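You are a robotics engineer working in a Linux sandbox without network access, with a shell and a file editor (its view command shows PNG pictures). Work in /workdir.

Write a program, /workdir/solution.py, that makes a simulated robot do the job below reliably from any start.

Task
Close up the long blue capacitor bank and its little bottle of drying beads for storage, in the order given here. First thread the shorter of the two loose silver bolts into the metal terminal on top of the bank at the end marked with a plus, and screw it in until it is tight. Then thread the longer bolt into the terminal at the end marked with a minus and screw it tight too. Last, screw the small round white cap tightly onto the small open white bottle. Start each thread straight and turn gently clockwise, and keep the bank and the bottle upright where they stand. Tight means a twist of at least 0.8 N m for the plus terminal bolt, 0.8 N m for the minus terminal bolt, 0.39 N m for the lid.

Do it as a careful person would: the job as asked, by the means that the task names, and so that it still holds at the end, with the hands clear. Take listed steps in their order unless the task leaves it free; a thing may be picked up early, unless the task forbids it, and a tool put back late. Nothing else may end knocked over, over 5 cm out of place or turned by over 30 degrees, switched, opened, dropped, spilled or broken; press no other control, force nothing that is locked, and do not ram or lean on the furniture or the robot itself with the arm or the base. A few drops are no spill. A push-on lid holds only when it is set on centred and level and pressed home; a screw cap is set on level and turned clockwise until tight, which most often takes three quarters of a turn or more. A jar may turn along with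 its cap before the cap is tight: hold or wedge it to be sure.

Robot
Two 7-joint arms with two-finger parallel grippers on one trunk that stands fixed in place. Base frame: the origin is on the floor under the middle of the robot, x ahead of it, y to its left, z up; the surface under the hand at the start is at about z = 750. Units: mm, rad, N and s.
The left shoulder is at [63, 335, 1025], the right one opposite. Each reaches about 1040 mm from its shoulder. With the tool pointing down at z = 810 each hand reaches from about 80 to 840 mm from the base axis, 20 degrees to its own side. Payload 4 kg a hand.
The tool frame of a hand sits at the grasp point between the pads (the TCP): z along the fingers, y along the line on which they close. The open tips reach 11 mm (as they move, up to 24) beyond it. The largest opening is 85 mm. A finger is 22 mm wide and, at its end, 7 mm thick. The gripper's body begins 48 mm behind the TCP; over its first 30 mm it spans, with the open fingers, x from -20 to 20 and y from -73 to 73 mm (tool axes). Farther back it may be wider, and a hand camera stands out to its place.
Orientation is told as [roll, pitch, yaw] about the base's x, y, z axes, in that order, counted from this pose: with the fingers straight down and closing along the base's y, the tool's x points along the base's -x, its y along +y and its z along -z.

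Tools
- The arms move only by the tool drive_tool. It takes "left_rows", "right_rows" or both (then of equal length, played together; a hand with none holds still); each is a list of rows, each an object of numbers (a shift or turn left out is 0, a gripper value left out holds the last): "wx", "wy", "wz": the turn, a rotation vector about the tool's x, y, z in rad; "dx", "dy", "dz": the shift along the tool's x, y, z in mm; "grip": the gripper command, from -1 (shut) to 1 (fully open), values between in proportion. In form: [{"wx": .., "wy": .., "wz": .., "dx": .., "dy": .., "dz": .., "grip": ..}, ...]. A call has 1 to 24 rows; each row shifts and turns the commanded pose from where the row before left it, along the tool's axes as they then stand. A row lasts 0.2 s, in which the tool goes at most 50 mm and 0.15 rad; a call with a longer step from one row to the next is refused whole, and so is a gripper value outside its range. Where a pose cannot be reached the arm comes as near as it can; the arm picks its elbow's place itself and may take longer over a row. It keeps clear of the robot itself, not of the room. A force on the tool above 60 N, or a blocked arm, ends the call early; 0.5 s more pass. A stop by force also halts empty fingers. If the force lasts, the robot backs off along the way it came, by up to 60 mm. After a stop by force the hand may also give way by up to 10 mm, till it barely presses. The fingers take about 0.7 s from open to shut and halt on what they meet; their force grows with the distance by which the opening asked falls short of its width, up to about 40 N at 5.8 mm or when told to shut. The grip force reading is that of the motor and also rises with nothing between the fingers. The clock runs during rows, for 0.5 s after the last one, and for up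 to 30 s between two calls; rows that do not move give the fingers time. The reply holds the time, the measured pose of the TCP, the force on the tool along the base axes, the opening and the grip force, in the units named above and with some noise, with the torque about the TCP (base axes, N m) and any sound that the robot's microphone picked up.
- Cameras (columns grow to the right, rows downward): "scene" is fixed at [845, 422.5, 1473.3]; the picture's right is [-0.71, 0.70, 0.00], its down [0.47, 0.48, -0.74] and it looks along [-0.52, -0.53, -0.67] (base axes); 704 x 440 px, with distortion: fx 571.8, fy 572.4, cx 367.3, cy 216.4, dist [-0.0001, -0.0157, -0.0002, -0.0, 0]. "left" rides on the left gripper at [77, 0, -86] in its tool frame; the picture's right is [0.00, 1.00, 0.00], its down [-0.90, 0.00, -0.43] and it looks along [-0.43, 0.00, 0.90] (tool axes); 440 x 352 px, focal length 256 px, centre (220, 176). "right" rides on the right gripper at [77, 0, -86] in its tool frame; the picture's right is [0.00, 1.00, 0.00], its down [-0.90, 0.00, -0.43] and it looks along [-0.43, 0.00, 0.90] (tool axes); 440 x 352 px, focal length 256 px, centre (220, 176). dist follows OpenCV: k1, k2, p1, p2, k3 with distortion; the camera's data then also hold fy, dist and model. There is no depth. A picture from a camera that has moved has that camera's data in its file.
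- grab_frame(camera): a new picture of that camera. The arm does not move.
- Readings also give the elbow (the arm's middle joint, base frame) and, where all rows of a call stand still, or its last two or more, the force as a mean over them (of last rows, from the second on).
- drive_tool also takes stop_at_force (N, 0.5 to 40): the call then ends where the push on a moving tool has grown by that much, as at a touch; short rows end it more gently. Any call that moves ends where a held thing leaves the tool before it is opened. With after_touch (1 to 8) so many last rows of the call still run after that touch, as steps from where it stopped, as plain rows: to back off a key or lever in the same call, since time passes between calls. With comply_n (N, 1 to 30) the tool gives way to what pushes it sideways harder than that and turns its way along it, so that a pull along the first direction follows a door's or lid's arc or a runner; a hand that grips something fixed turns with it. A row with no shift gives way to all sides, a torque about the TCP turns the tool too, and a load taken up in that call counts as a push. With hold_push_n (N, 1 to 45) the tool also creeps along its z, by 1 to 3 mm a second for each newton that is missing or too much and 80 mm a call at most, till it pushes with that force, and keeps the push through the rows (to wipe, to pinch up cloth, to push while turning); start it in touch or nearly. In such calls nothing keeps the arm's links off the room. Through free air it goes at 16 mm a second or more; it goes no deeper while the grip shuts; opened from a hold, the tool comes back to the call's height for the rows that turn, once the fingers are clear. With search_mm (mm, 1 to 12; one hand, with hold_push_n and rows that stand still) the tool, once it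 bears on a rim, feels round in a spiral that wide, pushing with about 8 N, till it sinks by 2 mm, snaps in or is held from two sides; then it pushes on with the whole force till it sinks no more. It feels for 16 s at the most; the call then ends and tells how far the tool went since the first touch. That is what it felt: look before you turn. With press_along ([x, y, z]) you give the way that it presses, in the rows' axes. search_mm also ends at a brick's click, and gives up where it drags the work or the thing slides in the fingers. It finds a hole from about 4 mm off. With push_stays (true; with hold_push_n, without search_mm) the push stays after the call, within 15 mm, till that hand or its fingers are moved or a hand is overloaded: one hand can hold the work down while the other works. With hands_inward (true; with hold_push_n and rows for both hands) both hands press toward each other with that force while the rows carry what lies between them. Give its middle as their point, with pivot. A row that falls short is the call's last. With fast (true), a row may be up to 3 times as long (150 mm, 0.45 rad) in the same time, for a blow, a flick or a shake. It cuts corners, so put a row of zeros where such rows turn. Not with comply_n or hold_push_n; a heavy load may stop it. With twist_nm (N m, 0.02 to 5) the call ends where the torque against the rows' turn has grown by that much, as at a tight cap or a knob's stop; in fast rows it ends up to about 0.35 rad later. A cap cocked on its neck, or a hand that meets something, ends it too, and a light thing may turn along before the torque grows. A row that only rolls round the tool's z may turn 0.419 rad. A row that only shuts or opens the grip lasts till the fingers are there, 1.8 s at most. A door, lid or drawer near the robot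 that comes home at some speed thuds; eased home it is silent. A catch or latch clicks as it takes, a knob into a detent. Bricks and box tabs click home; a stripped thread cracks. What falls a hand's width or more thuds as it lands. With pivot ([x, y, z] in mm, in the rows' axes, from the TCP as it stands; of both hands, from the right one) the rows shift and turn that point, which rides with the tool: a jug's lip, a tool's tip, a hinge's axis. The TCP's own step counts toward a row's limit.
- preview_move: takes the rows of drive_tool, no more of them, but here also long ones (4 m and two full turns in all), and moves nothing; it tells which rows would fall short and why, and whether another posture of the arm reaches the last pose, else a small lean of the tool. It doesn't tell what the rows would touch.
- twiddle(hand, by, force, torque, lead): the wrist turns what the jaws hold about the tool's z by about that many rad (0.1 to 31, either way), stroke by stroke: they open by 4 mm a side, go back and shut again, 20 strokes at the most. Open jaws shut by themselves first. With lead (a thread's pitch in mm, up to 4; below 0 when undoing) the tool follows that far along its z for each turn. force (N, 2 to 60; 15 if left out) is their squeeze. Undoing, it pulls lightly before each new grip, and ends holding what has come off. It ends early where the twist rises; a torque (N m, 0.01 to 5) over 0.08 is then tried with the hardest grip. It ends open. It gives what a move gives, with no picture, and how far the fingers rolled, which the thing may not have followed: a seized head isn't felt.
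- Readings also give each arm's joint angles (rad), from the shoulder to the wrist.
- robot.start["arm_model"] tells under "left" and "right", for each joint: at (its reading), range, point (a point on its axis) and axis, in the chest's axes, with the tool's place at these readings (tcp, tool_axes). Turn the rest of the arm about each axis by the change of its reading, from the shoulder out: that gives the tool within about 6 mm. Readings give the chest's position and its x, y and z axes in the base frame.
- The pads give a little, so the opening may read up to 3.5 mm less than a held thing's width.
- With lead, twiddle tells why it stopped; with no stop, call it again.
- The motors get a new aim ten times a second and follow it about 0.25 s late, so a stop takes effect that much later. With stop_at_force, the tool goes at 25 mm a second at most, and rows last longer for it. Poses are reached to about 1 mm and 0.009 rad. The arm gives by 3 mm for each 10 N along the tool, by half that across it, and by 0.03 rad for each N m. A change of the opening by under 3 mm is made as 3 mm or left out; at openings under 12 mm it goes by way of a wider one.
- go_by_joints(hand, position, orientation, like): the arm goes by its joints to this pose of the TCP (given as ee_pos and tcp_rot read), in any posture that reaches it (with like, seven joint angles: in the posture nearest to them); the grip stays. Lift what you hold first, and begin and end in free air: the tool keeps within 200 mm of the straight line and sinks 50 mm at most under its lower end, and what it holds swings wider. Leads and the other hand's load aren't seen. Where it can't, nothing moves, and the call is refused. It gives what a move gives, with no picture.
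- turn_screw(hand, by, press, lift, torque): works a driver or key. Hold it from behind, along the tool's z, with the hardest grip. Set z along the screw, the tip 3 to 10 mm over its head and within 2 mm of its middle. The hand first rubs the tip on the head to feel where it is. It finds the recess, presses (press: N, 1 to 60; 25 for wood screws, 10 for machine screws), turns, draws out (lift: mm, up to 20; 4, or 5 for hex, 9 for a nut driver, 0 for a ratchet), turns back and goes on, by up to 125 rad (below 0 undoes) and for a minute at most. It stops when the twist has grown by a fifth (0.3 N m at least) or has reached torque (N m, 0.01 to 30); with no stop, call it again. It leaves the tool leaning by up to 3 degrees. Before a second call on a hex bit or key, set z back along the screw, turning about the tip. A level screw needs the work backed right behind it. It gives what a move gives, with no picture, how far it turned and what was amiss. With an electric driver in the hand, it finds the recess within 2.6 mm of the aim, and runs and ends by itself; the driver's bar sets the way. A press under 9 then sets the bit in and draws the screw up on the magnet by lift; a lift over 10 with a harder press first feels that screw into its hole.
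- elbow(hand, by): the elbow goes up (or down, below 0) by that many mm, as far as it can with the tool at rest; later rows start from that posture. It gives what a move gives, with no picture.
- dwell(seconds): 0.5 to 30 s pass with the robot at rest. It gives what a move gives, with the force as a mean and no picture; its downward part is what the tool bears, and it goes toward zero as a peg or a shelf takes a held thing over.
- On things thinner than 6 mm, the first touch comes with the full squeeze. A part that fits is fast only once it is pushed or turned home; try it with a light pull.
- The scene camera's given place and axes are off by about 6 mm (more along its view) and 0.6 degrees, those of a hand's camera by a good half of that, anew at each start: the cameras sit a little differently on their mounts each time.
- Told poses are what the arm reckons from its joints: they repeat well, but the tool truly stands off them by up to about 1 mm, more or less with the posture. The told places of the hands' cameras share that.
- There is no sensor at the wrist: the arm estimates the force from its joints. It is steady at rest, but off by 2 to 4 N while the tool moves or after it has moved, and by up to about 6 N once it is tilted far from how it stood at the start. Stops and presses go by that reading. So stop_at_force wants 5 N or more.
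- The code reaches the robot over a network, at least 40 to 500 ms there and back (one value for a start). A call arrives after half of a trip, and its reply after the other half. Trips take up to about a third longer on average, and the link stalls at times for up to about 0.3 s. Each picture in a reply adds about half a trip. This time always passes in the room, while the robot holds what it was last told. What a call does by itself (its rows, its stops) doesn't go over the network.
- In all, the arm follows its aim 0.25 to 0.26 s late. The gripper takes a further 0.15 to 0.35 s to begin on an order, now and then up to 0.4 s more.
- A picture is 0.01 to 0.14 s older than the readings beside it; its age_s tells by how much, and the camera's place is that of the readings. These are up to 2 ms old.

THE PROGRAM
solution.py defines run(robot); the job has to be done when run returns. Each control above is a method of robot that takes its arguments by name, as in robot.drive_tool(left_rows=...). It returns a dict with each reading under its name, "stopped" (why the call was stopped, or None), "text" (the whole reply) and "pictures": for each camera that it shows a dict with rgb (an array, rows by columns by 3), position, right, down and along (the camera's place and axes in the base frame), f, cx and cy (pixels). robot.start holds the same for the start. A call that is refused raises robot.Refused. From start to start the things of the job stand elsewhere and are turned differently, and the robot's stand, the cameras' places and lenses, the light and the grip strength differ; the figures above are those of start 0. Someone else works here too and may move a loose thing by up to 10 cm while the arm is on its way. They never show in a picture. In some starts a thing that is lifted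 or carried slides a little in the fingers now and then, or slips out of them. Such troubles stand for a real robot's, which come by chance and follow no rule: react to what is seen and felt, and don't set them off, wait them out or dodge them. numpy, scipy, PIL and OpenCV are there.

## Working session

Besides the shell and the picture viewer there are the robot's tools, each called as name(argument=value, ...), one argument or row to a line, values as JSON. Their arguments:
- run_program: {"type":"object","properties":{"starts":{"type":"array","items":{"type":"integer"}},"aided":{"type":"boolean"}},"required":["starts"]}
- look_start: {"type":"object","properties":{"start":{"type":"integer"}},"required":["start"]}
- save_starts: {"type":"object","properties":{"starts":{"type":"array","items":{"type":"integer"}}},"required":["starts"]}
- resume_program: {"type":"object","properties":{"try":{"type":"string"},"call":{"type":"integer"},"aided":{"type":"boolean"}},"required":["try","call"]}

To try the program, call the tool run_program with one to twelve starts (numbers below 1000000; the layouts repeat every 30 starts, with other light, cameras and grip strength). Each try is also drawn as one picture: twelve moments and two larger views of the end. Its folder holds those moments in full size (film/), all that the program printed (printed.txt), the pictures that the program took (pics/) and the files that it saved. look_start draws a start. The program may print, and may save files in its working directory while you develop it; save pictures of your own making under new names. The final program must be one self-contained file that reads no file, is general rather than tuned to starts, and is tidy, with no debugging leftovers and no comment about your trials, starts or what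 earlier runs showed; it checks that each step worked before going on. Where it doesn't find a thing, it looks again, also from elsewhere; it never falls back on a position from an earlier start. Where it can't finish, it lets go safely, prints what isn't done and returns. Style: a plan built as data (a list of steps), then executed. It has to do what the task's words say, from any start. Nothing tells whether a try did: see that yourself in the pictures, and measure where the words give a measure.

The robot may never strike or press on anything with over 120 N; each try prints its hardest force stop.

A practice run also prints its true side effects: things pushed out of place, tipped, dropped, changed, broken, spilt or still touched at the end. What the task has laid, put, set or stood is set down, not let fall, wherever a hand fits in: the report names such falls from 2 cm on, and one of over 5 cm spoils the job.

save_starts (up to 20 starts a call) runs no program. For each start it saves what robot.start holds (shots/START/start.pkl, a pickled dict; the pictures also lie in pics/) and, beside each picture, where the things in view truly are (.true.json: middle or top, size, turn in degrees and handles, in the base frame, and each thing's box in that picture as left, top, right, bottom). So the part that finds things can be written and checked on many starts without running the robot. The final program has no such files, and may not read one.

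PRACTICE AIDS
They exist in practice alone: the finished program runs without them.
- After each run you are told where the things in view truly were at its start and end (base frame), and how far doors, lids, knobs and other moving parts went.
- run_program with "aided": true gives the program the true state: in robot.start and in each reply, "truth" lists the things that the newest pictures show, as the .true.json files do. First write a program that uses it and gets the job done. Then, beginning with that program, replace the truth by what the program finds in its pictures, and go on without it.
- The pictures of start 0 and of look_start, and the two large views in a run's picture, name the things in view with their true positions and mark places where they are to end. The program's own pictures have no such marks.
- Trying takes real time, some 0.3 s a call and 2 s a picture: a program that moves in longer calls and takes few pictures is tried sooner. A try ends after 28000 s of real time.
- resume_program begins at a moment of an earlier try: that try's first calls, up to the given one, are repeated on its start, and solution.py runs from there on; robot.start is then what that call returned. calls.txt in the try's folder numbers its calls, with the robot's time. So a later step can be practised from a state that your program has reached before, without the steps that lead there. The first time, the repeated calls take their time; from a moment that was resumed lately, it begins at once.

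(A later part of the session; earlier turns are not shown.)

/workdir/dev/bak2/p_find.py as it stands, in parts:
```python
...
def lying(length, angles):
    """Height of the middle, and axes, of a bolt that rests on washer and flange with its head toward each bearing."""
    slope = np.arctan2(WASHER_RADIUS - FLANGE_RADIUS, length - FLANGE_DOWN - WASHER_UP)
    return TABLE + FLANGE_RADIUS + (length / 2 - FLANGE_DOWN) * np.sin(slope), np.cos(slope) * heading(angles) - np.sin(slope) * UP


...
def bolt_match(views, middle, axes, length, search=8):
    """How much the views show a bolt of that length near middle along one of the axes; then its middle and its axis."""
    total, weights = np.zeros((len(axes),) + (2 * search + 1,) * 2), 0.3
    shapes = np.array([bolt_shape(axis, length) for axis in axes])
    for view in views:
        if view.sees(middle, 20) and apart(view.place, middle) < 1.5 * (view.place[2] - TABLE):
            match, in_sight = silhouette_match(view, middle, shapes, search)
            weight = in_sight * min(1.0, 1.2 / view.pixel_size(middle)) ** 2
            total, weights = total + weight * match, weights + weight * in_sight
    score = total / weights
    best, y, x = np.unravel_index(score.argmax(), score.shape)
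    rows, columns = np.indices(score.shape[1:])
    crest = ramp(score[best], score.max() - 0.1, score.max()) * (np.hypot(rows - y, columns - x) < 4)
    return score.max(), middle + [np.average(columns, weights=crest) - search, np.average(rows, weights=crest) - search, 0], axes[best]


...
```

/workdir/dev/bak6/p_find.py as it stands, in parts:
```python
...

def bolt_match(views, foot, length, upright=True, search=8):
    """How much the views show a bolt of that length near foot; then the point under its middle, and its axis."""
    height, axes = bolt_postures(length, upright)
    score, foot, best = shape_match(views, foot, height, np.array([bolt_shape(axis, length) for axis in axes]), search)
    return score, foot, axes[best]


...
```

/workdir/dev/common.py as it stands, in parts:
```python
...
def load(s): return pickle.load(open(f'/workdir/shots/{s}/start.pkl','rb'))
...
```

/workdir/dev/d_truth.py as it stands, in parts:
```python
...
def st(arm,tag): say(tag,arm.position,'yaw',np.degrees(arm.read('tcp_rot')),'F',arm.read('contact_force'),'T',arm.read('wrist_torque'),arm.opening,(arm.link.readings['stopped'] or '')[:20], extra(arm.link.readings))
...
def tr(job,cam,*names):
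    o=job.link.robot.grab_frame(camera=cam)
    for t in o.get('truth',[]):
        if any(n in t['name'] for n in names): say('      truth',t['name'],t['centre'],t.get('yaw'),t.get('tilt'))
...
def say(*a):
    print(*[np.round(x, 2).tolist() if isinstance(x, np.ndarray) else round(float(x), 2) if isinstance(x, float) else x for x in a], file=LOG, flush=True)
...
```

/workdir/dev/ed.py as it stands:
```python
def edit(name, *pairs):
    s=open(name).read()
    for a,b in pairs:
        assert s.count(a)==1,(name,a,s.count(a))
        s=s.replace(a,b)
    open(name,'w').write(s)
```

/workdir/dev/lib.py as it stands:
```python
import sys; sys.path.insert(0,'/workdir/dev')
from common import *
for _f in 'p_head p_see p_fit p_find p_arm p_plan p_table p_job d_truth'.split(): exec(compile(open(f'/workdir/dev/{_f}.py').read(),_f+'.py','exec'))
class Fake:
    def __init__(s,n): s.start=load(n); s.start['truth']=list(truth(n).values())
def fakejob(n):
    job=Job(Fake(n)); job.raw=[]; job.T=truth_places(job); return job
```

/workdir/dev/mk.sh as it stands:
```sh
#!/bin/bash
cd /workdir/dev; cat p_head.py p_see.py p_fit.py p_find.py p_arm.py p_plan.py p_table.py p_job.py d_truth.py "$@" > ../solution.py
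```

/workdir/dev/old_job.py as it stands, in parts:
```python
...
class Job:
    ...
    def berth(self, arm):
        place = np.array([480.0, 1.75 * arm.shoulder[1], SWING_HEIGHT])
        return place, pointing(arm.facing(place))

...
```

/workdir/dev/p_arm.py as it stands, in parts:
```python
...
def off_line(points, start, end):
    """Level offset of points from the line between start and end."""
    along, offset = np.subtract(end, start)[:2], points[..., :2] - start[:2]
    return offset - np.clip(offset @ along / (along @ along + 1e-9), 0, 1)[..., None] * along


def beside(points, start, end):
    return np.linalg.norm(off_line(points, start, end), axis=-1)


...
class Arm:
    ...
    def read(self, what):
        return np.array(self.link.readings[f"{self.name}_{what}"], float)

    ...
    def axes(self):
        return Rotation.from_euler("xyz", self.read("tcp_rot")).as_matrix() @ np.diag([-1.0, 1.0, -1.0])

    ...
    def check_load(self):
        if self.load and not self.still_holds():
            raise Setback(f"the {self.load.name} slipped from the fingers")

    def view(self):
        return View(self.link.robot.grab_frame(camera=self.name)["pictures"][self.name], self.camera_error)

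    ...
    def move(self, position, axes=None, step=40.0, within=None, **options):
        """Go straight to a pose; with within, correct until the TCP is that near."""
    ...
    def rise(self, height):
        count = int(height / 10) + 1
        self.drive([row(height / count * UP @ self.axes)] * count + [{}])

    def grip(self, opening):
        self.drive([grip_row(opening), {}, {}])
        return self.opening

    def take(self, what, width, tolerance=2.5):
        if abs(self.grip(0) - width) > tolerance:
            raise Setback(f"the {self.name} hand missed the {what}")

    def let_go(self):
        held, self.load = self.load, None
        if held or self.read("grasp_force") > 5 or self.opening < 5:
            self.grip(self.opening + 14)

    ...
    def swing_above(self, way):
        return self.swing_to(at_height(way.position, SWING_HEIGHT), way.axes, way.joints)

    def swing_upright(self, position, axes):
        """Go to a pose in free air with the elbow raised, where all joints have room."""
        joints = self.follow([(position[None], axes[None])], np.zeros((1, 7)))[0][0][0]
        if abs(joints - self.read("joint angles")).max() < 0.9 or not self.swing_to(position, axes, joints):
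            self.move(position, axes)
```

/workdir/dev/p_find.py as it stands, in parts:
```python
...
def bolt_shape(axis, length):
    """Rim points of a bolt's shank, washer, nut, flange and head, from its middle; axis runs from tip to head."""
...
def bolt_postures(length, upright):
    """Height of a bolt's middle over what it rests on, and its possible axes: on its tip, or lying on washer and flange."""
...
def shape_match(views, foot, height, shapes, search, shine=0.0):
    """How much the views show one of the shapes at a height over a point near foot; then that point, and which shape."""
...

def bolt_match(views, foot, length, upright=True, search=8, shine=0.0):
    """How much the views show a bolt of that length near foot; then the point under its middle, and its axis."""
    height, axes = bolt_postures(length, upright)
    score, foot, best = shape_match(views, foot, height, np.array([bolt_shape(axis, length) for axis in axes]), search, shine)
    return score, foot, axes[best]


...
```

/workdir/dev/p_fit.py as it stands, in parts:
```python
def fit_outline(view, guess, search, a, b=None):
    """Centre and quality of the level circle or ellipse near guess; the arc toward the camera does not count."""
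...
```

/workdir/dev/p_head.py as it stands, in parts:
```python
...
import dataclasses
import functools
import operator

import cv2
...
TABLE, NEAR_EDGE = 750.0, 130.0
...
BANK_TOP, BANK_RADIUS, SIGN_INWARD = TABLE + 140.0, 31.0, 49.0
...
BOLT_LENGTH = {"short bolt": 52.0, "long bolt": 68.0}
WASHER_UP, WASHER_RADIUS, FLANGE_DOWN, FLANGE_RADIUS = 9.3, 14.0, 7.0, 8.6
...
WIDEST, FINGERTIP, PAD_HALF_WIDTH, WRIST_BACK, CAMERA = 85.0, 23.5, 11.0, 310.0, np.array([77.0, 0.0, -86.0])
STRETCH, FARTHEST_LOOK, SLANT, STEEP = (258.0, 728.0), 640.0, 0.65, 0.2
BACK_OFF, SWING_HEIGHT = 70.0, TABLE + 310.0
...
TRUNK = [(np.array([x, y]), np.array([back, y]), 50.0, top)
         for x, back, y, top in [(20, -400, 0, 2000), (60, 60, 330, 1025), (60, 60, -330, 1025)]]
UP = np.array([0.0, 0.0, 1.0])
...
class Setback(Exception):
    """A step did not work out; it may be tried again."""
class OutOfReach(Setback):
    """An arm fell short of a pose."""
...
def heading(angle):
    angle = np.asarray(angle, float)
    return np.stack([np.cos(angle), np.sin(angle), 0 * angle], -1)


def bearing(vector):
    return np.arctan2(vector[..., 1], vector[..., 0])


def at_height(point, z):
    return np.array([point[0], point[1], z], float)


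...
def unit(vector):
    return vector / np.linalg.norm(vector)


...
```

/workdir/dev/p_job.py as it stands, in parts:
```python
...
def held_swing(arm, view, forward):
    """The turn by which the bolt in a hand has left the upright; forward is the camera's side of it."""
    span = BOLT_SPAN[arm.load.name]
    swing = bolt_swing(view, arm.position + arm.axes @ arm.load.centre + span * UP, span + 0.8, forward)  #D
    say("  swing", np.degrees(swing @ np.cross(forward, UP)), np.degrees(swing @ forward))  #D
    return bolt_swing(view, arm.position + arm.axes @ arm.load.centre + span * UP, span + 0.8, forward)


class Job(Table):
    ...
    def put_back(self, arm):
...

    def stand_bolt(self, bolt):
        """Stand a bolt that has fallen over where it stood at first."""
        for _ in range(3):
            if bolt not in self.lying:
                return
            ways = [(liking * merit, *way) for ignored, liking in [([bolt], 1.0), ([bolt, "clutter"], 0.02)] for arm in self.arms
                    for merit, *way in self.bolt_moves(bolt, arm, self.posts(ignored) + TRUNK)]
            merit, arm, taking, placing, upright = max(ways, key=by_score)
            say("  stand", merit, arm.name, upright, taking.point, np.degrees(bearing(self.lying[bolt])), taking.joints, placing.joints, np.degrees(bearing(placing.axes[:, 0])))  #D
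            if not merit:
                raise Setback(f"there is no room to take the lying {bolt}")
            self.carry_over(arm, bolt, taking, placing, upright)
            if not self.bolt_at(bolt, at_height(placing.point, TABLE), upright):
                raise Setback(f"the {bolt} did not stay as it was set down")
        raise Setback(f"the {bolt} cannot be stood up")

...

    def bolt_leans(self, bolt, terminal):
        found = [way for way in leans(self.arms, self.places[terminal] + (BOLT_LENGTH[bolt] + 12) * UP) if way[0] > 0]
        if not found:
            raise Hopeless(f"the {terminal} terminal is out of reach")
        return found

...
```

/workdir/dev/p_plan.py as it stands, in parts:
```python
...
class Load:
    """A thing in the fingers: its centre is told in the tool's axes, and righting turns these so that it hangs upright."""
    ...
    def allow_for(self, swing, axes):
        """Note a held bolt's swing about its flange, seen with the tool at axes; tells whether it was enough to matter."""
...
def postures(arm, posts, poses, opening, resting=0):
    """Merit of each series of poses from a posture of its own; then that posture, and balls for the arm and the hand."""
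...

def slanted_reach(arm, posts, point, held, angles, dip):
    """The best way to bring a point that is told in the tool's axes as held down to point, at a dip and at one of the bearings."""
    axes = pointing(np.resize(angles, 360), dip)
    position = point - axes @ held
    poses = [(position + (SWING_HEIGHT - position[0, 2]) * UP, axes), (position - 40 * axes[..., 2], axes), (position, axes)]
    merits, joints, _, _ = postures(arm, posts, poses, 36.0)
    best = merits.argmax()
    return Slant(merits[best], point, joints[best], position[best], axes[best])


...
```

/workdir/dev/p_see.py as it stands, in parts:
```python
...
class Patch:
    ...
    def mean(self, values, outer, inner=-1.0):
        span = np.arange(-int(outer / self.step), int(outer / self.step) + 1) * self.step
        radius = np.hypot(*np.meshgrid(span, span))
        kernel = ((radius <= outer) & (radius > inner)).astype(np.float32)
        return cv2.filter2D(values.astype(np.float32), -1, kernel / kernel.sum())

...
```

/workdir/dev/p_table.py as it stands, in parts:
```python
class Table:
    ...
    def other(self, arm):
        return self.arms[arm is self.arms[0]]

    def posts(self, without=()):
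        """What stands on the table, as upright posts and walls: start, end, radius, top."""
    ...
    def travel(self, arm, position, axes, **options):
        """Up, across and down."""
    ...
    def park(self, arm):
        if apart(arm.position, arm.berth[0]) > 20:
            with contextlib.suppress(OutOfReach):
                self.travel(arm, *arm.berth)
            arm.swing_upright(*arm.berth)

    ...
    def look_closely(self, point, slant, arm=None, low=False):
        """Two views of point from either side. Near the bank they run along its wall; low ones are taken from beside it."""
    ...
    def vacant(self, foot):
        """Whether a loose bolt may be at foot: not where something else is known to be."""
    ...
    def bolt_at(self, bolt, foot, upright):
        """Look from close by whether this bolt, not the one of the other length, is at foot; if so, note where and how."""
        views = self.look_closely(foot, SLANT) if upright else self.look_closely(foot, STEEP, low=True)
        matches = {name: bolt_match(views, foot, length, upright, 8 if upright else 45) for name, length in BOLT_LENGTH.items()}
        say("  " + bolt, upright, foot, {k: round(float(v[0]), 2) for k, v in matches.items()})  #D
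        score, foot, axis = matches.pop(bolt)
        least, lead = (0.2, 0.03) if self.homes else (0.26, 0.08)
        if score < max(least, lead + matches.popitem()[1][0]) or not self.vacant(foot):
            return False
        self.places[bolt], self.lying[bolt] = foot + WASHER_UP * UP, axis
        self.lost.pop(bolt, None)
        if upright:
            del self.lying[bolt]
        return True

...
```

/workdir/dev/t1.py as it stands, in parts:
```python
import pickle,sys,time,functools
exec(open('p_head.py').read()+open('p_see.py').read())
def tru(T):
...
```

```bash
cd /workdir/dev; python3 - <<'E'
from ed import edit
s=open('p_table.py').read()
a=s.index("        views = self.look_closely(foot, SLANT) if upright"); b=s.index("        self.places[bolt], self.lying[bolt]")
s=s[:a]+'''        views = self.look_closely(foot, SLANT) if upright else self.look_closely(foot, STEEP, low=True)
        matches = {name: bolt_match(views, foot, length, upright, 8 if upright else 45) for name, length in BOLT_LENGTH.items()}
        say("  " + bolt, upright, foot, {k: round(float(v[0]), 2) for k, v in matches.items()})  #D
        score, foot, axis = matches.pop(bolt)
        least = max(0.22 if upright and foot[2] < BANK_TOP else 0.27, matches.popitem()[1][0] + (0.08 if upright else 0.03))
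        if score < least or not self.vacant(foot):
            return False
        if upright and np.mean([fit_outline(view, foot + WASHER_UP * UP, 3, WASHER_RADIUS)[1] for view in views]) < 0.3:
            return False
'''+s[b:]
open('p_table.py','w').write(s)
edit('p_find.py',("upright=True, search=8, shine=0.0):","upright=True, search=8):"),
("""    score, foot, best = shape_match(views, foot, height, np.array([bolt_shape(axis, length) for axis in axes]), search, shine)
""","""    shapes = np.array([bolt_shape(axis, length) for axis in axes])
    score, foot, best = shape_match(views, foot, height, shapes, search, shine=0.0 if upright else 0.7)
"""))
edit('p_plan.py',("def slanted_reach(arm, posts, point, held, angles, dip):","def slanted_reach(arm, posts, point, held, angles, dip, opening=36.0):"),("postures(arm, posts, poses, 36.0)","postures(arm, posts, poses, opening)"))
s=open('p_job.py').read()
a=s.index("    def stand_bolt"); b=s.index("    def bolt_leans")
s=s[:a]+'''    def bolt_pulls(self, bolt, arm, posts):
        """Merit, start and end of the ways to slide a lying bolt away from the bank with the hand leaning off its wall."""
        middle, away = at_height(self.places[bolt], TABLE + 10), off_line(self.places[bolt], self.places["plus"], self.places["minus"])
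        for aside in (0.0, -0.5, 0.5):
            angle, pull = bearing(away) + aside, max(BANK_RADIUS + 95 - np.linalg.norm(away), 20)
            start, end = (slanted_reach(arm, posts, point, [-3, 0, FINGERTIP - 3], angle + np.pi, 0.75, 80.0)
                          for point in (middle, middle + pull * heading(angle)))
            yield np.cos(aside) * start.merit * end.merit, arm, start, end

    def best_way(self, bolt, ways):
        """The best of both arms' ways to handle a lying bolt; those that come near the clutter are the last resort."""
        return max([(liking * merit, *way) for ignored, liking in [([bolt], 1.0), ([bolt, "clutter"], 0.02)] for arm in self.arms
                    for merit, *way in ways(bolt, arm, self.posts(ignored) + TRUNK)], key=by_score)

    def stand_bolt(self, bolt):
        """Stand a bolt that has fallen over where it stood at first."""
        for _ in range(5):
            if bolt not in self.lying:
                return
            merit, arm, taking, placing, upright = self.best_way(bolt, self.bolt_moves)
            say("  stand", merit, arm.name, upright, taking.point, np.degrees(bearing(self.lying[bolt])), taking.joints, placing.joints, np.degrees(bearing(placing.axes[:, 0])))  #D
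            if merit:
                self.carry_over(arm, bolt, taking, placing, upright)
            else:
                placing, upright = self.draw_out(bolt), False
            if not self.bolt_at(bolt, at_height(placing.point, TABLE), upright):
                raise Setback(f"the {bolt} did not stay as it was set down")
        raise Setback(f"the {bolt} cannot be stood up")

    def come_down(self, arm, way, opening):
        self.park(self.other(arm))
        self.park(arm)
        arm.grip(opening)
        if not arm.swing_above(way):
            raise OutOfReach(f"the {arm.name} arm cannot take the planned posture")
        arm.move(way.position - 40 * way.axes[:, 2], way.axes, within=0.7, stop_at_force=15)
        arm.move(way.position, way.axes, step=5, within=0.5, stop_at_force=10)

    def draw_out(self, bolt):
        """Pinch a bolt that lies too near the bank, however it comes to hand, and slide it clear; gives the pose at the end."""
        merit, arm, start, end = self.best_way(bolt, self.bolt_pulls)
        say("  draw", merit, arm.name, start.point, end.point, start.joints)  #D
        if not merit:
            raise Setback(f"there is no room to take the lying {bolt}")
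        self.come_down(arm, start, 80.0)
        del self.places[bolt]
        arm.grip(0)
        st(arm, "  pinched")  #D
        arm.move(end.position + 2 * UP, end.axes, step=10, stop_at_force=15)
        arm.grip(80.0)
        arm.withdraw()
        return end

    def carry_over(self, arm, bolt, taking, placing, upright):
        """Take a bolt in one posture of the arm and set it down in another."""
        width = 2 * FLANGE_RADIUS
        self.come_down(arm, taking, width + 17)
        arm.take(bolt, width)
        st(arm, "  gripped")  #D
        del self.places[bolt]
        arm.load = Load(bolt, width, 60.0, (placing.point, placing.axes), (taking.point - arm.position) @ arm.axes, np.eye(3))
        arm.rise(25)
        arm.check_load()
        tr(self, arm.name, "terminal bolt")  #D
        arm.move(at_height(arm.position, SWING_HEIGHT))
        arm.swing_above(placing)
        arm.check_load()
        if upright:
            self.travel(arm, placing.position + 60 * UP, placing.axes)
            arm.load.allow_for(held_swing(arm, arm.view(), -heading(arm.angle)), arm.axes)
        tr(self, arm.name, "terminal bolt")  #D
        self.put_back(arm)
        st(arm, "  set down")  #D
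        arm.let_go()
        tr(self, arm.name, "terminal bolt")  #D
        arm.withdraw()

'''+s[b:]
open('p_job.py','w').write(s)
open('p_arm.py','a').write('''
    def withdraw(self):
        """Back out along the fingers, go up, and return to the berth."""
        self.move(self.position - 40 * self.axes[:, 2])
        self.move(at_height(self.position, SWING_HEIGHT))
        self.swing_upright(*self.berth)
''')
E
tail -12 p_arm.py; head -3 p_plan.py
cat > t46.py <<'E'
from lib import *
import time
rng=np.random.default_rng(1); C=collections.Counter()
for n in [0,2,13,5,9,21,22,24,1,7]:
    j=fakejob(n); j.homes={b:j.places[b] for b in BOLT_LENGTH}; out=[]
    for k in range(4):
        b=list(BOLT_LENGTH)[k%2]; P,M=j.places['plus'],j.places['minus']; side=np.r_[unit(off_line(j.homes[b],P,M)),0]*(1 if k<3 else -1)
        p=P+rng.uniform()*(M-P)+side*(31+rng.uniform(14,60)); old=j.places[b]
        j.places[b]=at_height(p,759.3); j.lying[b]=bolt_postures(BOLT_LENGTH[b],False)[1][rng.integers(120)]
        t=time.time(); m=j.best_way(b,j.bolt_moves)[0]; d=None if m else j.best_way(b,j.bolt_pulls)[0]
        out.append((int(beside(p,P,M)-31),float('%.2g'%m),d if d is None else float('%.2g'%d),int(time.time()-t))); j.places[b]=old
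    print(n,out,flush=True)
E
time python3 t46.py
```

```text
    def swing_upright(self, position, axes):
        """Go to a pose in free air with the elbow raised, where all joints have room."""
        joints = self.follow([(position[None], axes[None])], np.zeros((1, 7)))[0][0][0]
        if abs(joints - self.read("joint angles")).max() < 0.9 or not self.swing_to(position, axes, joints):
            self.move(position, axes)

    def withdraw(self):
        """Back out along the fingers, go up, and return to the berth."""
        self.move(self.position - 40 * self.axes[:, 2])
        self.move(at_height(self.position, SWING_HEIGHT))
        self.swing_upright(*self.berth)

@dataclasses.dataclass
class Load:
0 [(57, 0.0, 1.0, 10), (28, 0.0, 0.88, 10), (52, 0.0, 1.0, 10), (15, 0.0, 0.0, 10)]
2 [(38, 0.0, 0.88, 10), (27, 0.44, None, 6), (20, 0.035, None, 6), (26, 0.0, 0.0, 10)]
13 [(26, 0.0, 1.0, 10), (58, 0.0, 0.92, 10), (38, 0.0, 1.0, 10), (58, 0.0, 0.14, 10)]
5 [(19, 0.036, None, 6), (42, 0.0, 0.1, 10), (15, 0.0, 0.0, 10), (16, 0.0, 0.0, 11)]
9 [(53, 0.0, 0.53, 11), (52, 0.03, None, 6), (37, 0.0, 1.0, 11), (51, 0.0, 0.0, 11)]
21 [(50, 0.0, 1.0, 11), (22, 0.0, 0.82, 10), (53, 0.65, None, 6), (35, 0.0, 0.0, 10)]
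22 [(14, 0.0, 0.0, 10), (52, 0.02, None, 6), (23, 0.0, 0.0, 10), (58, 0.0, 0.0, 10)]
24 [(36, 0.65, None, 6), (41, 0.0, 0.88, 10), (44, 0.62, None, 6), (54, 0.0, 0.0, 10)]
1 [(25, 0.0, 0.0, 10), (52, 0.0, 0.0, 11), (51, 0.16, None, 6), (28, 0.28, None, 6)]
7 [(22, 0.0, 1.0, 10), (26, 0.65, None, 6), (18, 0.0, 1.0, 10), (47, 0.33, None, 6)]
real	6m22.418s
user	6m20.947s
sys	0m1.560s
```

```bash
cd /workdir/dev; python3 - <<'E'
from ed import edit
edit('p_job.py',("        for aside in (0.0, -0.5, 0.5):\n","        for aside, dip in itertools.product((0.0, -0.6, 0.6), (0.75, 1.0, 1.25)):\n"),("angle + np.pi, 0.75, 80.0)","angle + np.pi, dip, 80.0)"))
edit('p_head.py',("import functools\n","import functools\nimport itertools\n"))
edit('p_plan.py',("np.resize(angles, 360)","np.resize(angles, 120 + 10 * np.size(angles))"))
s=open('t46.py').read().replace("t=time.time(); m=j.best_way(b,j.bolt_moves)[0];","t=time.time(); m=0;")
open('t46.py','w').write(s)
E
time python3 t46.py
```

```text
0 [(57, 0.0, 1.0, 5), (28, 0.0, 0.57, 5), (52, 0.0, 1.0, 5), (15, 0.0, 0.0, 5)]
2 [(38, 0.0, 1.0, 5), (27, 0.0, 0.065, 5), (20, 0.0, 0.0, 5), (26, 0.0, 0.0, 5)]
13 [(26, 0.0, 1.0, 5), (58, 0.0, 0.99, 5), (38, 0.0, 1.0, 5), (58, 0.0, 0.21, 5)]
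5 [(19, 0.0, 0.0, 5), (42, 0.0, 0.41, 5), (15, 0.0, 0.0, 5), (16, 0.0, 0.0, 5)]
9 [(53, 0.0, 0.79, 5), (52, 0.0, 1.0, 5), (37, 0.0, 1.0, 5), (51, 0.0, 0.0, 5)]
21 [(50, 0.0, 1.0, 5), (22, 0.0, 0.82, 5), (53, 0.0, 0.83, 5), (35, 0.0, 0.21, 5)]
22 [(14, 0.0, 0.0, 5), (52, 0.0, 0.1, 6), (23, 0.0, 0.0, 5), (58, 0.0, 0.16, 5)]
24 [(36, 0.0, 1.0, 5), (41, 0.0, 1.0, 5), (44, 0.0, 0.99, 5), (54, 0.0, 0.0, 5)]
1 [(25, 0.0, 0.0, 5), (52, 0.0, 0.13, 5), (51, 0.0, 1.0, 5), (28, 0.0, 0.0, 5)]
7 [(22, 0.0, 1.0, 5), (26, 0.0, 0.99, 6), (18, 0.0, 1.0, 5), (47, 0.0, 1.0, 5)]
real	3m43.742s
user	3m43.742s
sys	0m0.084s
```

```bash
cd /workdir/dev; ./mk.sh e48.py; python3 -c "import ast;ast.parse(open('/workdir/solution.py').read())"
```

```text
(no output)
```

run_program(
  starts=[272,253,274,291,286,293],
  aided=true,
)

```text
start 272: the program ran to its end; ended at 2812 s after 1071 calls; force stops 0; side effects: minus bolt tipped; picture: runs/054_start272/film.png
truly, at the start (base frame, mm): supercapacitor bank middle [536.0, -39.0, 821.0], turned -104.0 degrees; silica gel bottle middle [547.0, 227.0, 782.0], turned -113.0 degrees; plus terminal bolt middle [430.0, -130.0, 776.0], turned 90.0 degrees; lid middle [420.0, 170.0, 756.0], turned 90.0 degrees; plus terminal nut middle [430.0, -130.0, 765.0], turned to 90.0 degrees (shut 0.0, open 7862.0); minus terminal bolt middle [430.0, 30.0, 784.0], turned 90.0 degrees; plus terminal washer middle [430.0, -130.0, 758.0], slid to -0.2 (shut 0.0, open 27.0); minus terminal nut middle [430.0, 30.0, 765.0], turned to 90.0 degrees (shut 0.0, open 12470.0); minus terminal washer middle [430.0, 30.0, 758.0], slid to -0.2 (shut 0.0, open 43.0)
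truly, at the end (base frame, mm): supercapacitor bank middle [536.0, -39.0, 821.0], turned -104.0 degrees; silica gel bottle middle [547.0, 227.0, 782.0], turned -113.0 degrees; black box lid middle [676.0, -534.0, 813.0], turned 105.0 degrees; black storage box middle [676.0, -534.0, 789.0], turned 105.0 degrees; disc case lid middle [678.0, -540.0, 760.0], turned to -0.0 degrees (shut 0.0, open 175.0); clear disc case middle [678.0, -540.0, 754.0], turned 105.0 degrees; blank disc middle [763.0, -671.0, 811.0], turned -150.0 degrees; shrink-wrapped pack of blank discs middle [764.0, -671.0, 782.0], turned 90.0 degrees; offcut of white wire middle [744.0, -719.0, 778.0]; disc spindle middle [764.0, -671.0, 804.0], turned 90.0 degrees
truly, parts that move: plus terminal nut turns from 0 (shut) to 7862 (open) degrees: 90 at the start, 90 to 96.7 on the way, 96.7 at the end; plus terminal washer slides from 0 (shut) to 27 (open) mm: -0.2 at the start, -0.2 to 0 on the way, -0.1 at the end; minus terminal nut turns from 0 (shut) to 12470 (open) degrees: 90 at the start, 82.1 to 90 on the way, 82.2 at the end; minus terminal washer slides from 0 (shut) to 43 (open) mm: -0.2 at the start, -0.2 to 0 on the way, -0 at the end; disc case lid turns from 0 (shut) to 175 (open) degrees: -0 at the start, -0 to -0 on the way, -0 at the end; black probe-end clip lever turns from 0 (shut) to 38 (open) degrees: 3.1 at the start, 3.1 to 3.1 on the way, 3.1 at the end; multimeter hold button slides from 0 (shut) to 2 (open) mm: -0 at the start, -0 to -0 on the way, -0 at the end; multimeter range dial turns from 0 (shut) to 180 (open) degrees: 54 at the start, 54 to 54 on the way, 54 at the end
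Could not thread the short bolt into the plus terminal: the short bolt slipped from the fingers.
Could not stand the short bolt up if it lies: the left hand was stopped in row 3 (left hand): the held thing left the tool; the commanded pose is now the measured one.
Could not stand the short bolt up if it lies: the left hand was stopped in row 7 (left hand): the held thing left the tool; the commanded pose is now the measured one.
Could not thread the long bolt into the minus terminal: the long bolt slipped from the fingers.
Could not find the long bolt: the long bolt is not to be seen.
Could not stand the long bolt up if it lies: the long bolt did not stay as it was set down.
Could not find the long bolt: the long bolt is not to be seen.
Could not find the long bolt: the long bolt is not to be seen.
Could not find the long bolt: the long bolt is not to be seen.
Could not find the long bolt: the long bolt is not to be seen.
Not done: find the long bolt; find the short bolt; note what else is on the table; stand the short bolt up if it lies; stand the long bolt up if it lies; pick up the long bolt; thread the long bolt into the minus terminal; screw the long bolt in.

start 253: the program ran to its end; ended at 2541 s after 937 calls; force stops 0; side effects: plus bolt tipped; picture: runs/054_start253/film.png
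truly, at the start (base frame, mm): supercapacitor bank middle [501.0, -180.0, 821.0], turned -1.0 degrees; silica gel bottle middle [306.0, 13.0, 782.0], turned -57.0 degrees; plus terminal bolt middle [380.0, -280.0, 776.0], turned 90.0 degrees; plus terminal washer middle [380.0, -280.0, 758.0], slid to -0.2 (shut 0.0, open 27.0); lid middle [370.0, 20.0, 756.0], turned 90.0 degrees; minus terminal bolt middle [380.0, -120.0, 784.0], turned 90.0 degrees; insulating tape middle [620.0, 50.0, 759.0], turned 90.0 degrees; minus terminal nut middle [380.0, -120.0, 765.0], turned to 90.0 degrees (shut 0.0, open 12470.0); minus terminal washer middle [380.0, -120.0, 758.0], slid to -0.2 (shut 0.0, open 43.0); steel parts dish middle [650.0, 245.0, 771.0], turned 90.0 degrees; nine-volt battery middle [718.0, 65.0, 774.0], turned 75.0 degrees
truly, at the end (base frame, mm): supercapacitor bank middle [501.0, -180.0, 821.0], turned -1.0 degrees; silica gel bottle middle [306.0, 13.0, 782.0], turned -57.0 degrees; black box lid middle [626.0, -684.0, 813.0], turned 105.0 degrees; black storage box middle [626.0, -684.0, 789.0], turned 105.0 degrees; disc case lid middle [628.0, -690.0, 760.0], turned to -0.0 degrees (shut 0.0, open 175.0); clear disc case middle [628.0, -690.0, 754.0], turned 105.0 degrees; black test probe middle [728.0, -493.0, 756.0], turned 57.0 degrees; red test probe middle [773.0, -552.0, 758.0], turned 89.0 degrees; black probe lead middle [772.0, -543.0, 754.0]; red probe-end clip lever middle [775.0, -483.0, 764.0], turned to 3.4 degrees (shut 0.0, open 38.0); black probe-end clip lever middle [758.0, -431.0, 761.0], turned to 3.1 degrees (shut 0.0, open 38.0); red probe-end clip middle [777.0, -480.0, 758.0], turned -95.0 degrees; black probe-end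 clip middle [759.0, -428.0, 755.0], turned -101.0 degrees; shrink-wrapped pack of blank discs middle [714.0, -820.0, 782.0], turned 90.0 degrees; plus terminal washer middle [401.0, -223.0, 790.0], slid to 3.7 (shut 0.0, open 27.0)
truly, parts that move: plus terminal washer slides from 0 (shut) to 27 (open) mm: -0.2 at the start, -0.2 to 3.7 on the way, 3.7 at the end; minus terminal nut turns from 0 (shut) to 12470 (open) degrees: 90 at the start, 90 to 90 on the way, 90 at the end; minus terminal washer slides from 0 (shut) to 43 (open) mm: -0.2 at the start, -0.2 to -0.2 on the way, -0.2 at the end; disc case lid turns from 0 (shut) to 175 (open) degrees: -0 at the start, -0 to -0 on the way, -0 at the end; red probe-end clip lever turns from 0 (shut) to 38 (open) degrees: 3.4 at the start, 3.4 to 3.4 on the way, 3.4 at the end; multimeter hold button slides from 0 (shut) to 2 (open) mm: -0 at the start, -0 to -0 on the way, -0 at the end; black probe-end clip lever turns from 0 (shut) to 38 (open) degrees: 3.1 at the start, 3.1 to 3.1 on the way, 3.1 at the end; multimeter range dial turns from 0 (shut) to 180 (open) degrees: 54 at the start, 54 to 54 on the way, 54 at the end
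Could not thread the short bolt into the plus terminal: the right hand was stopped in row 19 (right hand): the held thing left the tool; the commanded pose is now the measured one.
Could not thread the short bolt into the plus terminal: the thread did not catch.
Could not thread the short bolt into the plus terminal: the right hand was stopped in row 8 (right hand): the held thing left the tool; the commanded pose is now the measured one.
Could not find the short bolt: the short bolt is not to be seen.
Could not find the short bolt: the short bolt is not to be seen.
Could not find the short bolt: the short bolt is not to be seen.
Could not find the short bolt: the short bolt is not to be seen.
Could not find the short bolt: the short bolt is not to be seen.
Not done: find the short bolt; note what else is on the table; stand the short bolt up if it lies; stand the long bolt up if it lies; pick up the short bolt; thread the short bolt into the plus terminal; screw the short bolt in; pick up the long bolt; thread the long bolt into the minus terminal; screw the long bolt in.

start 274: the program ran to its end; ended at 1558 s after 563 calls; force stops 0; side effects: none; picture: runs/054_start274/film.png
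truly, at the start (base frame, mm): supercapacitor bank middle [546.0, -119.0, 821.0], turned -111.0 degrees; silica gel bottle middle [299.0, 257.0, 782.0], turned -110.0 degrees; plus terminal bolt middle [380.0, -180.0, 776.0], turned 90.0 degrees; plus terminal nut middle [380.0, -180.0, 765.0], turned to 90.0 degrees (shut 0.0, open 7862.0); plus terminal washer middle [380.0, -180.0, 758.0], slid to -0.2 (shut 0.0, open 27.0); minus terminal bolt middle [380.0, -20.0, 784.0], turned 90.0 degrees; lid middle [370.0, 120.0, 756.0], turned 90.0 degrees; minus terminal nut middle [380.0, -20.0, 765.0], turned to 90.0 degrees (shut 0.0, open 12470.0); minus terminal washer middle [380.0, -20.0, 758.0], slid to -0.2 (shut 0.0, open 43.0)
truly, at the end (base frame, mm): supercapacitor bank middle [546.0, -119.0, 821.0], turned -111.0 degrees; silica gel bottle middle [299.0, 257.0, 782.0], turned -110.0 degrees; minus terminal bolt middle [487.0, -276.0, 919.0], turned -163.0 degrees; minus terminal nut middle [487.0, -276.0, 900.0], turned to 90.0 degrees (shut 0.0, open 12470.0); minus spring washer middle [487.0, -276.0, 896.0], slid to 0.3 (shut 0.0, open 44.0); minus terminal washer middle [487.0, -276.0, 894.0], slid to -0.1 (shut 0.0, open 43.0); pen pot middle [595.0, 570.0, 799.0], turned 90.0 degrees; plus terminal bolt middle [603.0, 29.0, 911.0], turned -160.0 degrees; plus terminal nut middle [603.0, 29.0, 900.0], turned to 90.0 degrees (shut 0.0, open 7862.0); plus terminal washer middle [603.0, 29.0, 894.0], slid to -0.1 (shut 0.0, open 27.0); black test probe middle [728.0, -393.0, 756.0], turned 57.0 degrees; black probe-end clip middle [759.0, -328.0, 755.0], turned -101.0 degrees; multimeter middle [789.0, -235.0, 766.0], turned 83.0 degrees; black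 box lid middle [626.0, -584.0, 813.0], turned 105.0 degrees; multimeter range dial middle [806.0, -237.0, 784.0], turned to 54.0 degrees (shut 0.0, open 180.0); black storage box middle [626.0, -584.0, 789.0], turned 105.0 degrees
truly, parts that move: plus terminal nut turns from 0 (shut) to 7862 (open) degrees: 90 at the start, 90 to 90 on the way, 90 at the end; plus terminal washer slides from 0 (shut) to 27 (open) mm: -0.2 at the start, -0.2 to 0 on the way, -0.1 at the end; minus terminal nut turns from 0 (shut) to 12470 (open) degrees: 90 at the start, 90 to 90 on the way, 90 at the end; minus terminal washer slides from 0 (shut) to 43 (open) mm: -0.2 at the start, -0.2 to 0 on the way, -0.1 at the end; disc case lid turns from 0 (shut) to 175 (open) degrees: -0 at the start, -0 to -0 on the way, -0 at the end; black probe-end clip lever turns from 0 (shut) to 38 (open) degrees: 3.1 at the start, 3.1 to 3.1 on the way, 3.1 at the end; red probe-end clip lever turns from 0 (shut) to 38 (open) degrees: 3.4 at the start, 3.4 to 3.4 on the way, 3.4 at the end; multimeter range dial turns from 0 (shut) to 180 (open) degrees: 54 at the start, 54 to 54 on the way, 54 at the end
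Could not thread the short bolt into the plus terminal: the short bolt slipped from the fingers.
Could not thread the long bolt into the minus terminal: the long bolt slipped from the fingers.
Both bolts and the cap are screwed on.

start 291: the program ran to its end; ended at 1469 s after 502 calls; force stops 0; side effects: plus bolt tipped; plus bolt on the floor; picture: runs/054_start291/film.png
truly, at the start (base frame, mm): supercapacitor bank middle [555.0, -84.0, 821.0], turned 112.0 degrees; silica gel bottle middle [379.0, 286.0, 782.0], turned -144.0 degrees; lid middle [370.0, 170.0, 756.0], turned 90.0 degrees; plus terminal bolt middle [380.0, -130.0, 776.0], turned 90.0 degrees; minus terminal bolt middle [380.0, 30.0, 784.0], turned 90.0 degrees; insulating tape middle [620.0, 200.0, 759.0], turned 90.0 degrees; plus terminal nut middle [380.0, -130.0, 765.0], turned to 90.0 degrees (shut 0.0, open 7862.0); plus terminal washer middle [380.0, -130.0, 758.0], slid to -0.2 (shut 0.0, open 27.0); steel parts dish middle [650.0, 395.0, 771.0], turned 90.0 degrees; minus terminal nut middle [380.0, 30.0, 765.0], turned to 90.0 degrees (shut 0.0, open 12470.0); minus terminal washer middle [380.0, 30.0, 758.0], slid to -0.2 (shut 0.0, open 43.0); nine-volt battery middle [718.0, 215.0, 774.0], turned 75.0 degrees; round battery middle [715.0, 290.0, 757.0], turned 78.0 degrees; nine-volt battery middle [730.0, 165.0, 774.0], turned 100.0 degrees; round battery middle [750.0, 290.0, 757.0], turned 98.0 degrees
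truly, at the end (base frame, mm): supercapacitor bank middle [555.0, -84.0, 821.0], turned 112.0 degrees; silica gel bottle middle [379.0, 286.0, 782.0], turned -144.0 degrees; black box lid middle [626.0, -534.0, 813.0], turned 105.0 degrees; pen pot middle [595.0, 620.0, 799.0], turned 90.0 degrees; black storage box middle [626.0, -534.0, 789.0], turned 105.0 degrees; disc case lid middle [628.0, -540.0, 760.0], turned to -0.0 degrees (shut 0.0, open 175.0); clear disc case middle [628.0, -540.0, 754.0], turned 105.0 degrees; steel parts dish middle [650.0, 395.0, 771.0], turned 90.0 degrees; yellow duster middle [752.0, 587.0, 751.0], its own corners [[855.0, 487.0, 751.0], [854.0, 684.0, 751.0], [656.0, 684.0, 751.0], [657.0, 487.0, 752.0]], 100% lying open
truly, parts that move: plus terminal nut turns from 0 (shut) to 7862 (open) degrees: 90 at the start, 90 to 90 on the way, 90 at the end; plus terminal washer slides from 0 (shut) to 27 (open) mm: -0.2 at the start, -0.2 to -0.2 on the way, -0.2 at the end; minus terminal nut turns from 0 (shut) to 12470 (open) degrees: 90 at the start, 90 to 90 on the way, 90 at the end; minus terminal washer slides from 0 (shut) to 43 (open) mm: -0.2 at the start, -0.2 to -0.2 on the way, -0.2 at the end; disc case lid turns from 0 (shut) to 175 (open) degrees: -0 at the start, -0 to -0 on the way, -0 at the end; red probe-end clip lever turns from 0 (shut) to 38 (open) degrees: 3.4 at the start, 3.4 to 3.4 on the way, 3.4 at the end; multimeter range dial turns from 0 (shut) to 180 (open) degrees: 54 at the start, 54 to 54 on the way, 54 at the end; minus spring washer slides from 0 (shut) to 44 (open) mm: 0.3 at the start, 0.3 to 0.3 on the way, 0.3 at the end
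Could not thread the short bolt into the plus terminal: the right hand was stopped in row 1 (right hand): the held thing left the tool; the commanded pose is now the measured one.
Could not find the short bolt: the short bolt is not to be seen.
Could not find the short bolt: the short bolt is not to be seen.
Could not find the short bolt: the short bolt is not to be seen.
Could not find the short bolt: the short bolt is not to be seen.
Could not find the short bolt: the short bolt is not to be seen.
Not done: find the short bolt; note what else is on the table; stand the short bolt up if it lies; stand the long bolt up if it lies; pick up the short bolt; thread the short bolt into the plus terminal; screw the short bolt in; pick up the long bolt; thread the long bolt into the minus terminal; screw the long bolt in.

start 286: the program ran to its end; ended at 1432 s after 545 calls; force stops 0; side effects: none; picture: runs/054_start286/film.png
truly, at the start (base frame, mm): supercapacitor bank middle [589.0, -72.0, 821.0], turned -87.0 degrees; silica gel bottle middle [461.0, 497.0, 782.0], turned -72.0 degrees; black box lid middle [626.0, -534.0, 813.0], turned 105.0 degrees; black storage box middle [626.0, -534.0, 789.0], turned 105.0 degrees; disc case lid middle [628.0, -540.0, 760.0], turned to -0.0 degrees (shut 0.0, open 175.0); clear disc case middle [628.0, -540.0, 754.0], turned 105.0 degrees; blank disc middle [714.0, -670.0, 811.0], turned -150.0 degrees; blank disc middle [714.0, -670.0, 809.0], turned 170.0 degrees; blank disc middle [714.0, -670.0, 807.0], turned 90.0 degrees; shrink-wrapped pack of blank discs middle [714.0, -670.0, 782.0], turned 90.0 degrees; lid middle [370.0, 170.0, 756.0], turned 90.0 degrees; offcut of white wire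 middle [694.0, -718.0, 778.0]; disc spindle middle [714.0, -670.0, 804.0], turned 90.0 degrees; steel parts dish middle [650.0, 395.0, 771.0], turned 90.0 degrees
truly, at the end (base frame, mm): supercapacitor bank middle [589.0, -72.0, 821.0], turned -87.0 degrees; silica gel bottle middle [461.0, 497.0, 782.0], turned -72.0 degrees; minus terminal bolt middle [598.0, -239.0, 919.0], turned 0.0 degrees; minus terminal nut middle [598.0, -239.0, 900.0], turned to 90.0 degrees (shut 0.0, open 12470.0); minus spring washer middle [598.0, -239.0, 896.0], slid to 0.3 (shut 0.0, open 44.0); minus terminal washer middle [598.0, -239.0, 894.0], slid to -0.1 (shut 0.0, open 43.0); multimeter hold button middle [773.0, -207.0, 781.0], slid to -0.0 (shut 0.0, open 2.0); black probe-end clip lever middle [758.0, -281.0, 761.0], turned to 3.1 degrees (shut 0.0, open 38.0); black test probe middle [728.0, -343.0, 756.0], turned 57.0 degrees; black probe-end clip middle [759.0, -278.0, 755.0], turned -101.0 degrees; pen pot middle [595.0, 620.0, 799.0], turned 90.0 degrees; multimeter range dial middle [806.0, -187.0, 784.0], turned to 54.0 degrees (shut 0.0, open 180.0); multimeter middle [790.0, -185.0, 766.0], turned 83.0 degrees; red probe-end clip lever middle [775.0, -333.0, 764.0], turned to 3.4 degrees (shut 0.0, open 38.0); red probe-end clip middle [777.0, -330.0, 758.0], turned -95.0 degrees; red banana plug middle [846.0, -201.0, 783.0], turned 83.0 degrees
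truly, parts that move: disc case lid turns from 0 (shut) to 175 (open) degrees: -0 at the start, -0 to -0 on the way, -0 at the end; minus terminal washer slides from 0 (shut) to 43 (open) mm: -0.2 at the start, -0.2 to 0 on the way, -0.1 at the end; minus terminal nut turns from 0 (shut) to 12470 (open) degrees: 90 at the start, 90 to 90 on the way, 90 at the end; plus terminal nut turns from 0 (shut) to 7862 (open) degrees: 90 at the start, 90 to 90 on the way, 90 at the end; plus terminal washer slides from 0 (shut) to 27 (open) mm: -0.2 at the start, -0.2 to -0 on the way, -0.1 at the end; black probe-end clip lever turns from 0 (shut) to 38 (open) degrees: 3.1 at the start, 3.1 to 3.1 on the way, 3.1 at the end; red probe-end clip lever turns from 0 (shut) to 38 (open) degrees: 3.4 at the start, 3.4 to 3.4 on the way, 3.4 at the end; multimeter range dial turns from 0 (shut) to 180 (open) degrees: 54 at the start, 54 to 54 on the way, 54 at the end
Could not thread the short bolt into the plus terminal: the short bolt slipped from the fingers.
Could not thread the long bolt into the minus terminal: the long bolt slipped from the fingers.
Both bolts and the cap are screwed on.

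start 293: the program ran to its end; ended at 1319 s after 555 calls; force stops 0; side effects: none; picture: runs/054_start293/film.png
truly, at the start (base frame, mm): supercapacitor bank middle [550.0, -137.0, 821.0], turned 96.0 degrees; silica gel bottle middle [400.0, 419.0, 782.0], turned -19.0 degrees; minus terminal bolt middle [380.0, -20.0, 784.0], turned 90.0 degrees; steel parts dish middle [650.0, 345.0, 771.0], turned 90.0 degrees; lid middle [370.0, 120.0, 756.0], turned 90.0 degrees; plus terminal bolt middle [380.0, -180.0, 776.0], turned 90.0 degrees; minus terminal nut middle [380.0, -20.0, 765.0], turned to 90.0 degrees (shut 0.0, open 12470.0); insulating tape middle [620.0, 150.0, 759.0], turned 90.0 degrees; minus terminal washer middle [380.0, -20.0, 758.0], slid to -0.2 (shut 0.0, open 43.0); plus terminal nut middle [380.0, -180.0, 765.0], turned to 90.0 degrees (shut 0.0, open 7862.0); plus terminal washer middle [380.0, -180.0, 758.0], slid to -0.2 (shut 0.0, open 27.0); pen pot middle [595.0, 570.0, 799.0], turned 90.0 degrees; round battery middle [715.0, 240.0, 757.0], turned 78.0 degrees; nine-volt battery middle [718.0, 165.0, 774.0], turned 75.0 degrees; round battery middle [750.0, 240.0, 757.0], turned 98.0 degrees
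truly, at the end (base frame, mm): supercapacitor bank middle [550.0, -138.0, 821.0], turned 95.0 degrees; silica gel bottle middle [400.0, 419.0, 782.0], turned -19.0 degrees; minus terminal bolt middle [534.0, 29.0, 919.0], turned -104.0 degrees; minus terminal nut middle [534.0, 29.0, 900.0], turned to 90.0 degrees (shut 0.0, open 12470.0); minus spring washer middle [534.0, 29.0, 896.0], slid to 0.3 (shut 0.0, open 44.0); minus terminal washer middle [534.0, 29.0, 894.0], slid to -0.1 (shut 0.0, open 43.0); insulating tape middle [620.0, 150.0, 759.0], turned 90.0 degrees; black box lid middle [626.0, -584.0, 813.0], turned 105.0 degrees; lid middle [370.0, 120.0, 756.0], turned 90.0 degrees; black storage box middle [626.0, -584.0, 789.0], turned 105.0 degrees; plus terminal bolt middle [564.0, -296.0, 911.0], turned -81.0 degrees; disc case lid middle [628.0, -590.0, 760.0], turned to -0.0 degrees (shut 0.0, open 175.0); plus terminal nut middle [564.0, -296.0, 900.0], turned to 90.0 degrees (shut 0.0, open 7862.0); clear disc case middle [628.0, -590.0, 754.0], turned 105.0 degrees; plus spring washer middle [564.0, -296.0, 896.0], slid to 0.3 (shut 0.0, open 28.0); plus terminal washer middle [564.0, -296.0, 894.0], slid to -0.1 (shut 0.0, open 27.0)
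truly, parts that move: minus terminal nut turns from 0 (shut) to 12470 (open) degrees: 90 at the start, 90 to 90 on the way, 90 at the end; minus terminal washer slides from 0 (shut) to 43 (open) mm: -0.2 at the start, -0.2 to 0 on the way, -0.1 at the end; plus terminal nut turns from 0 (shut) to 7862 (open) degrees: 90 at the start, 90 to 90 on the way, 90 at the end; plus terminal washer slides from 0 (shut) to 27 (open) mm: -0.2 at the start, -0.2 to -0 on the way, -0.1 at the end; multimeter range dial turns from 0 (shut) to 180 (open) degrees: 54 at the start, 54 to 54 on the way, 54 at the end; disc case lid turns from 0 (shut) to 175 (open) degrees: -0 at the start, -0 to -0 on the way, -0 at the end; minus spring washer slides from 0 (shut) to 44 (open) mm: 0.3 at the start, 0.3 to 0.3 on the way, 0.3 at the end; multimeter hold button slides from 0 (shut) to 2 (open) mm: -0 at the start, -0 to -0 on the way, -0 at the end
Could not thread the short bolt into the plus terminal: the short bolt slipped from the fingers.
Could not thread the long bolt into the minus terminal: the long bolt slipped from the fingers.
Both bolts and the cap are screwed on.
```

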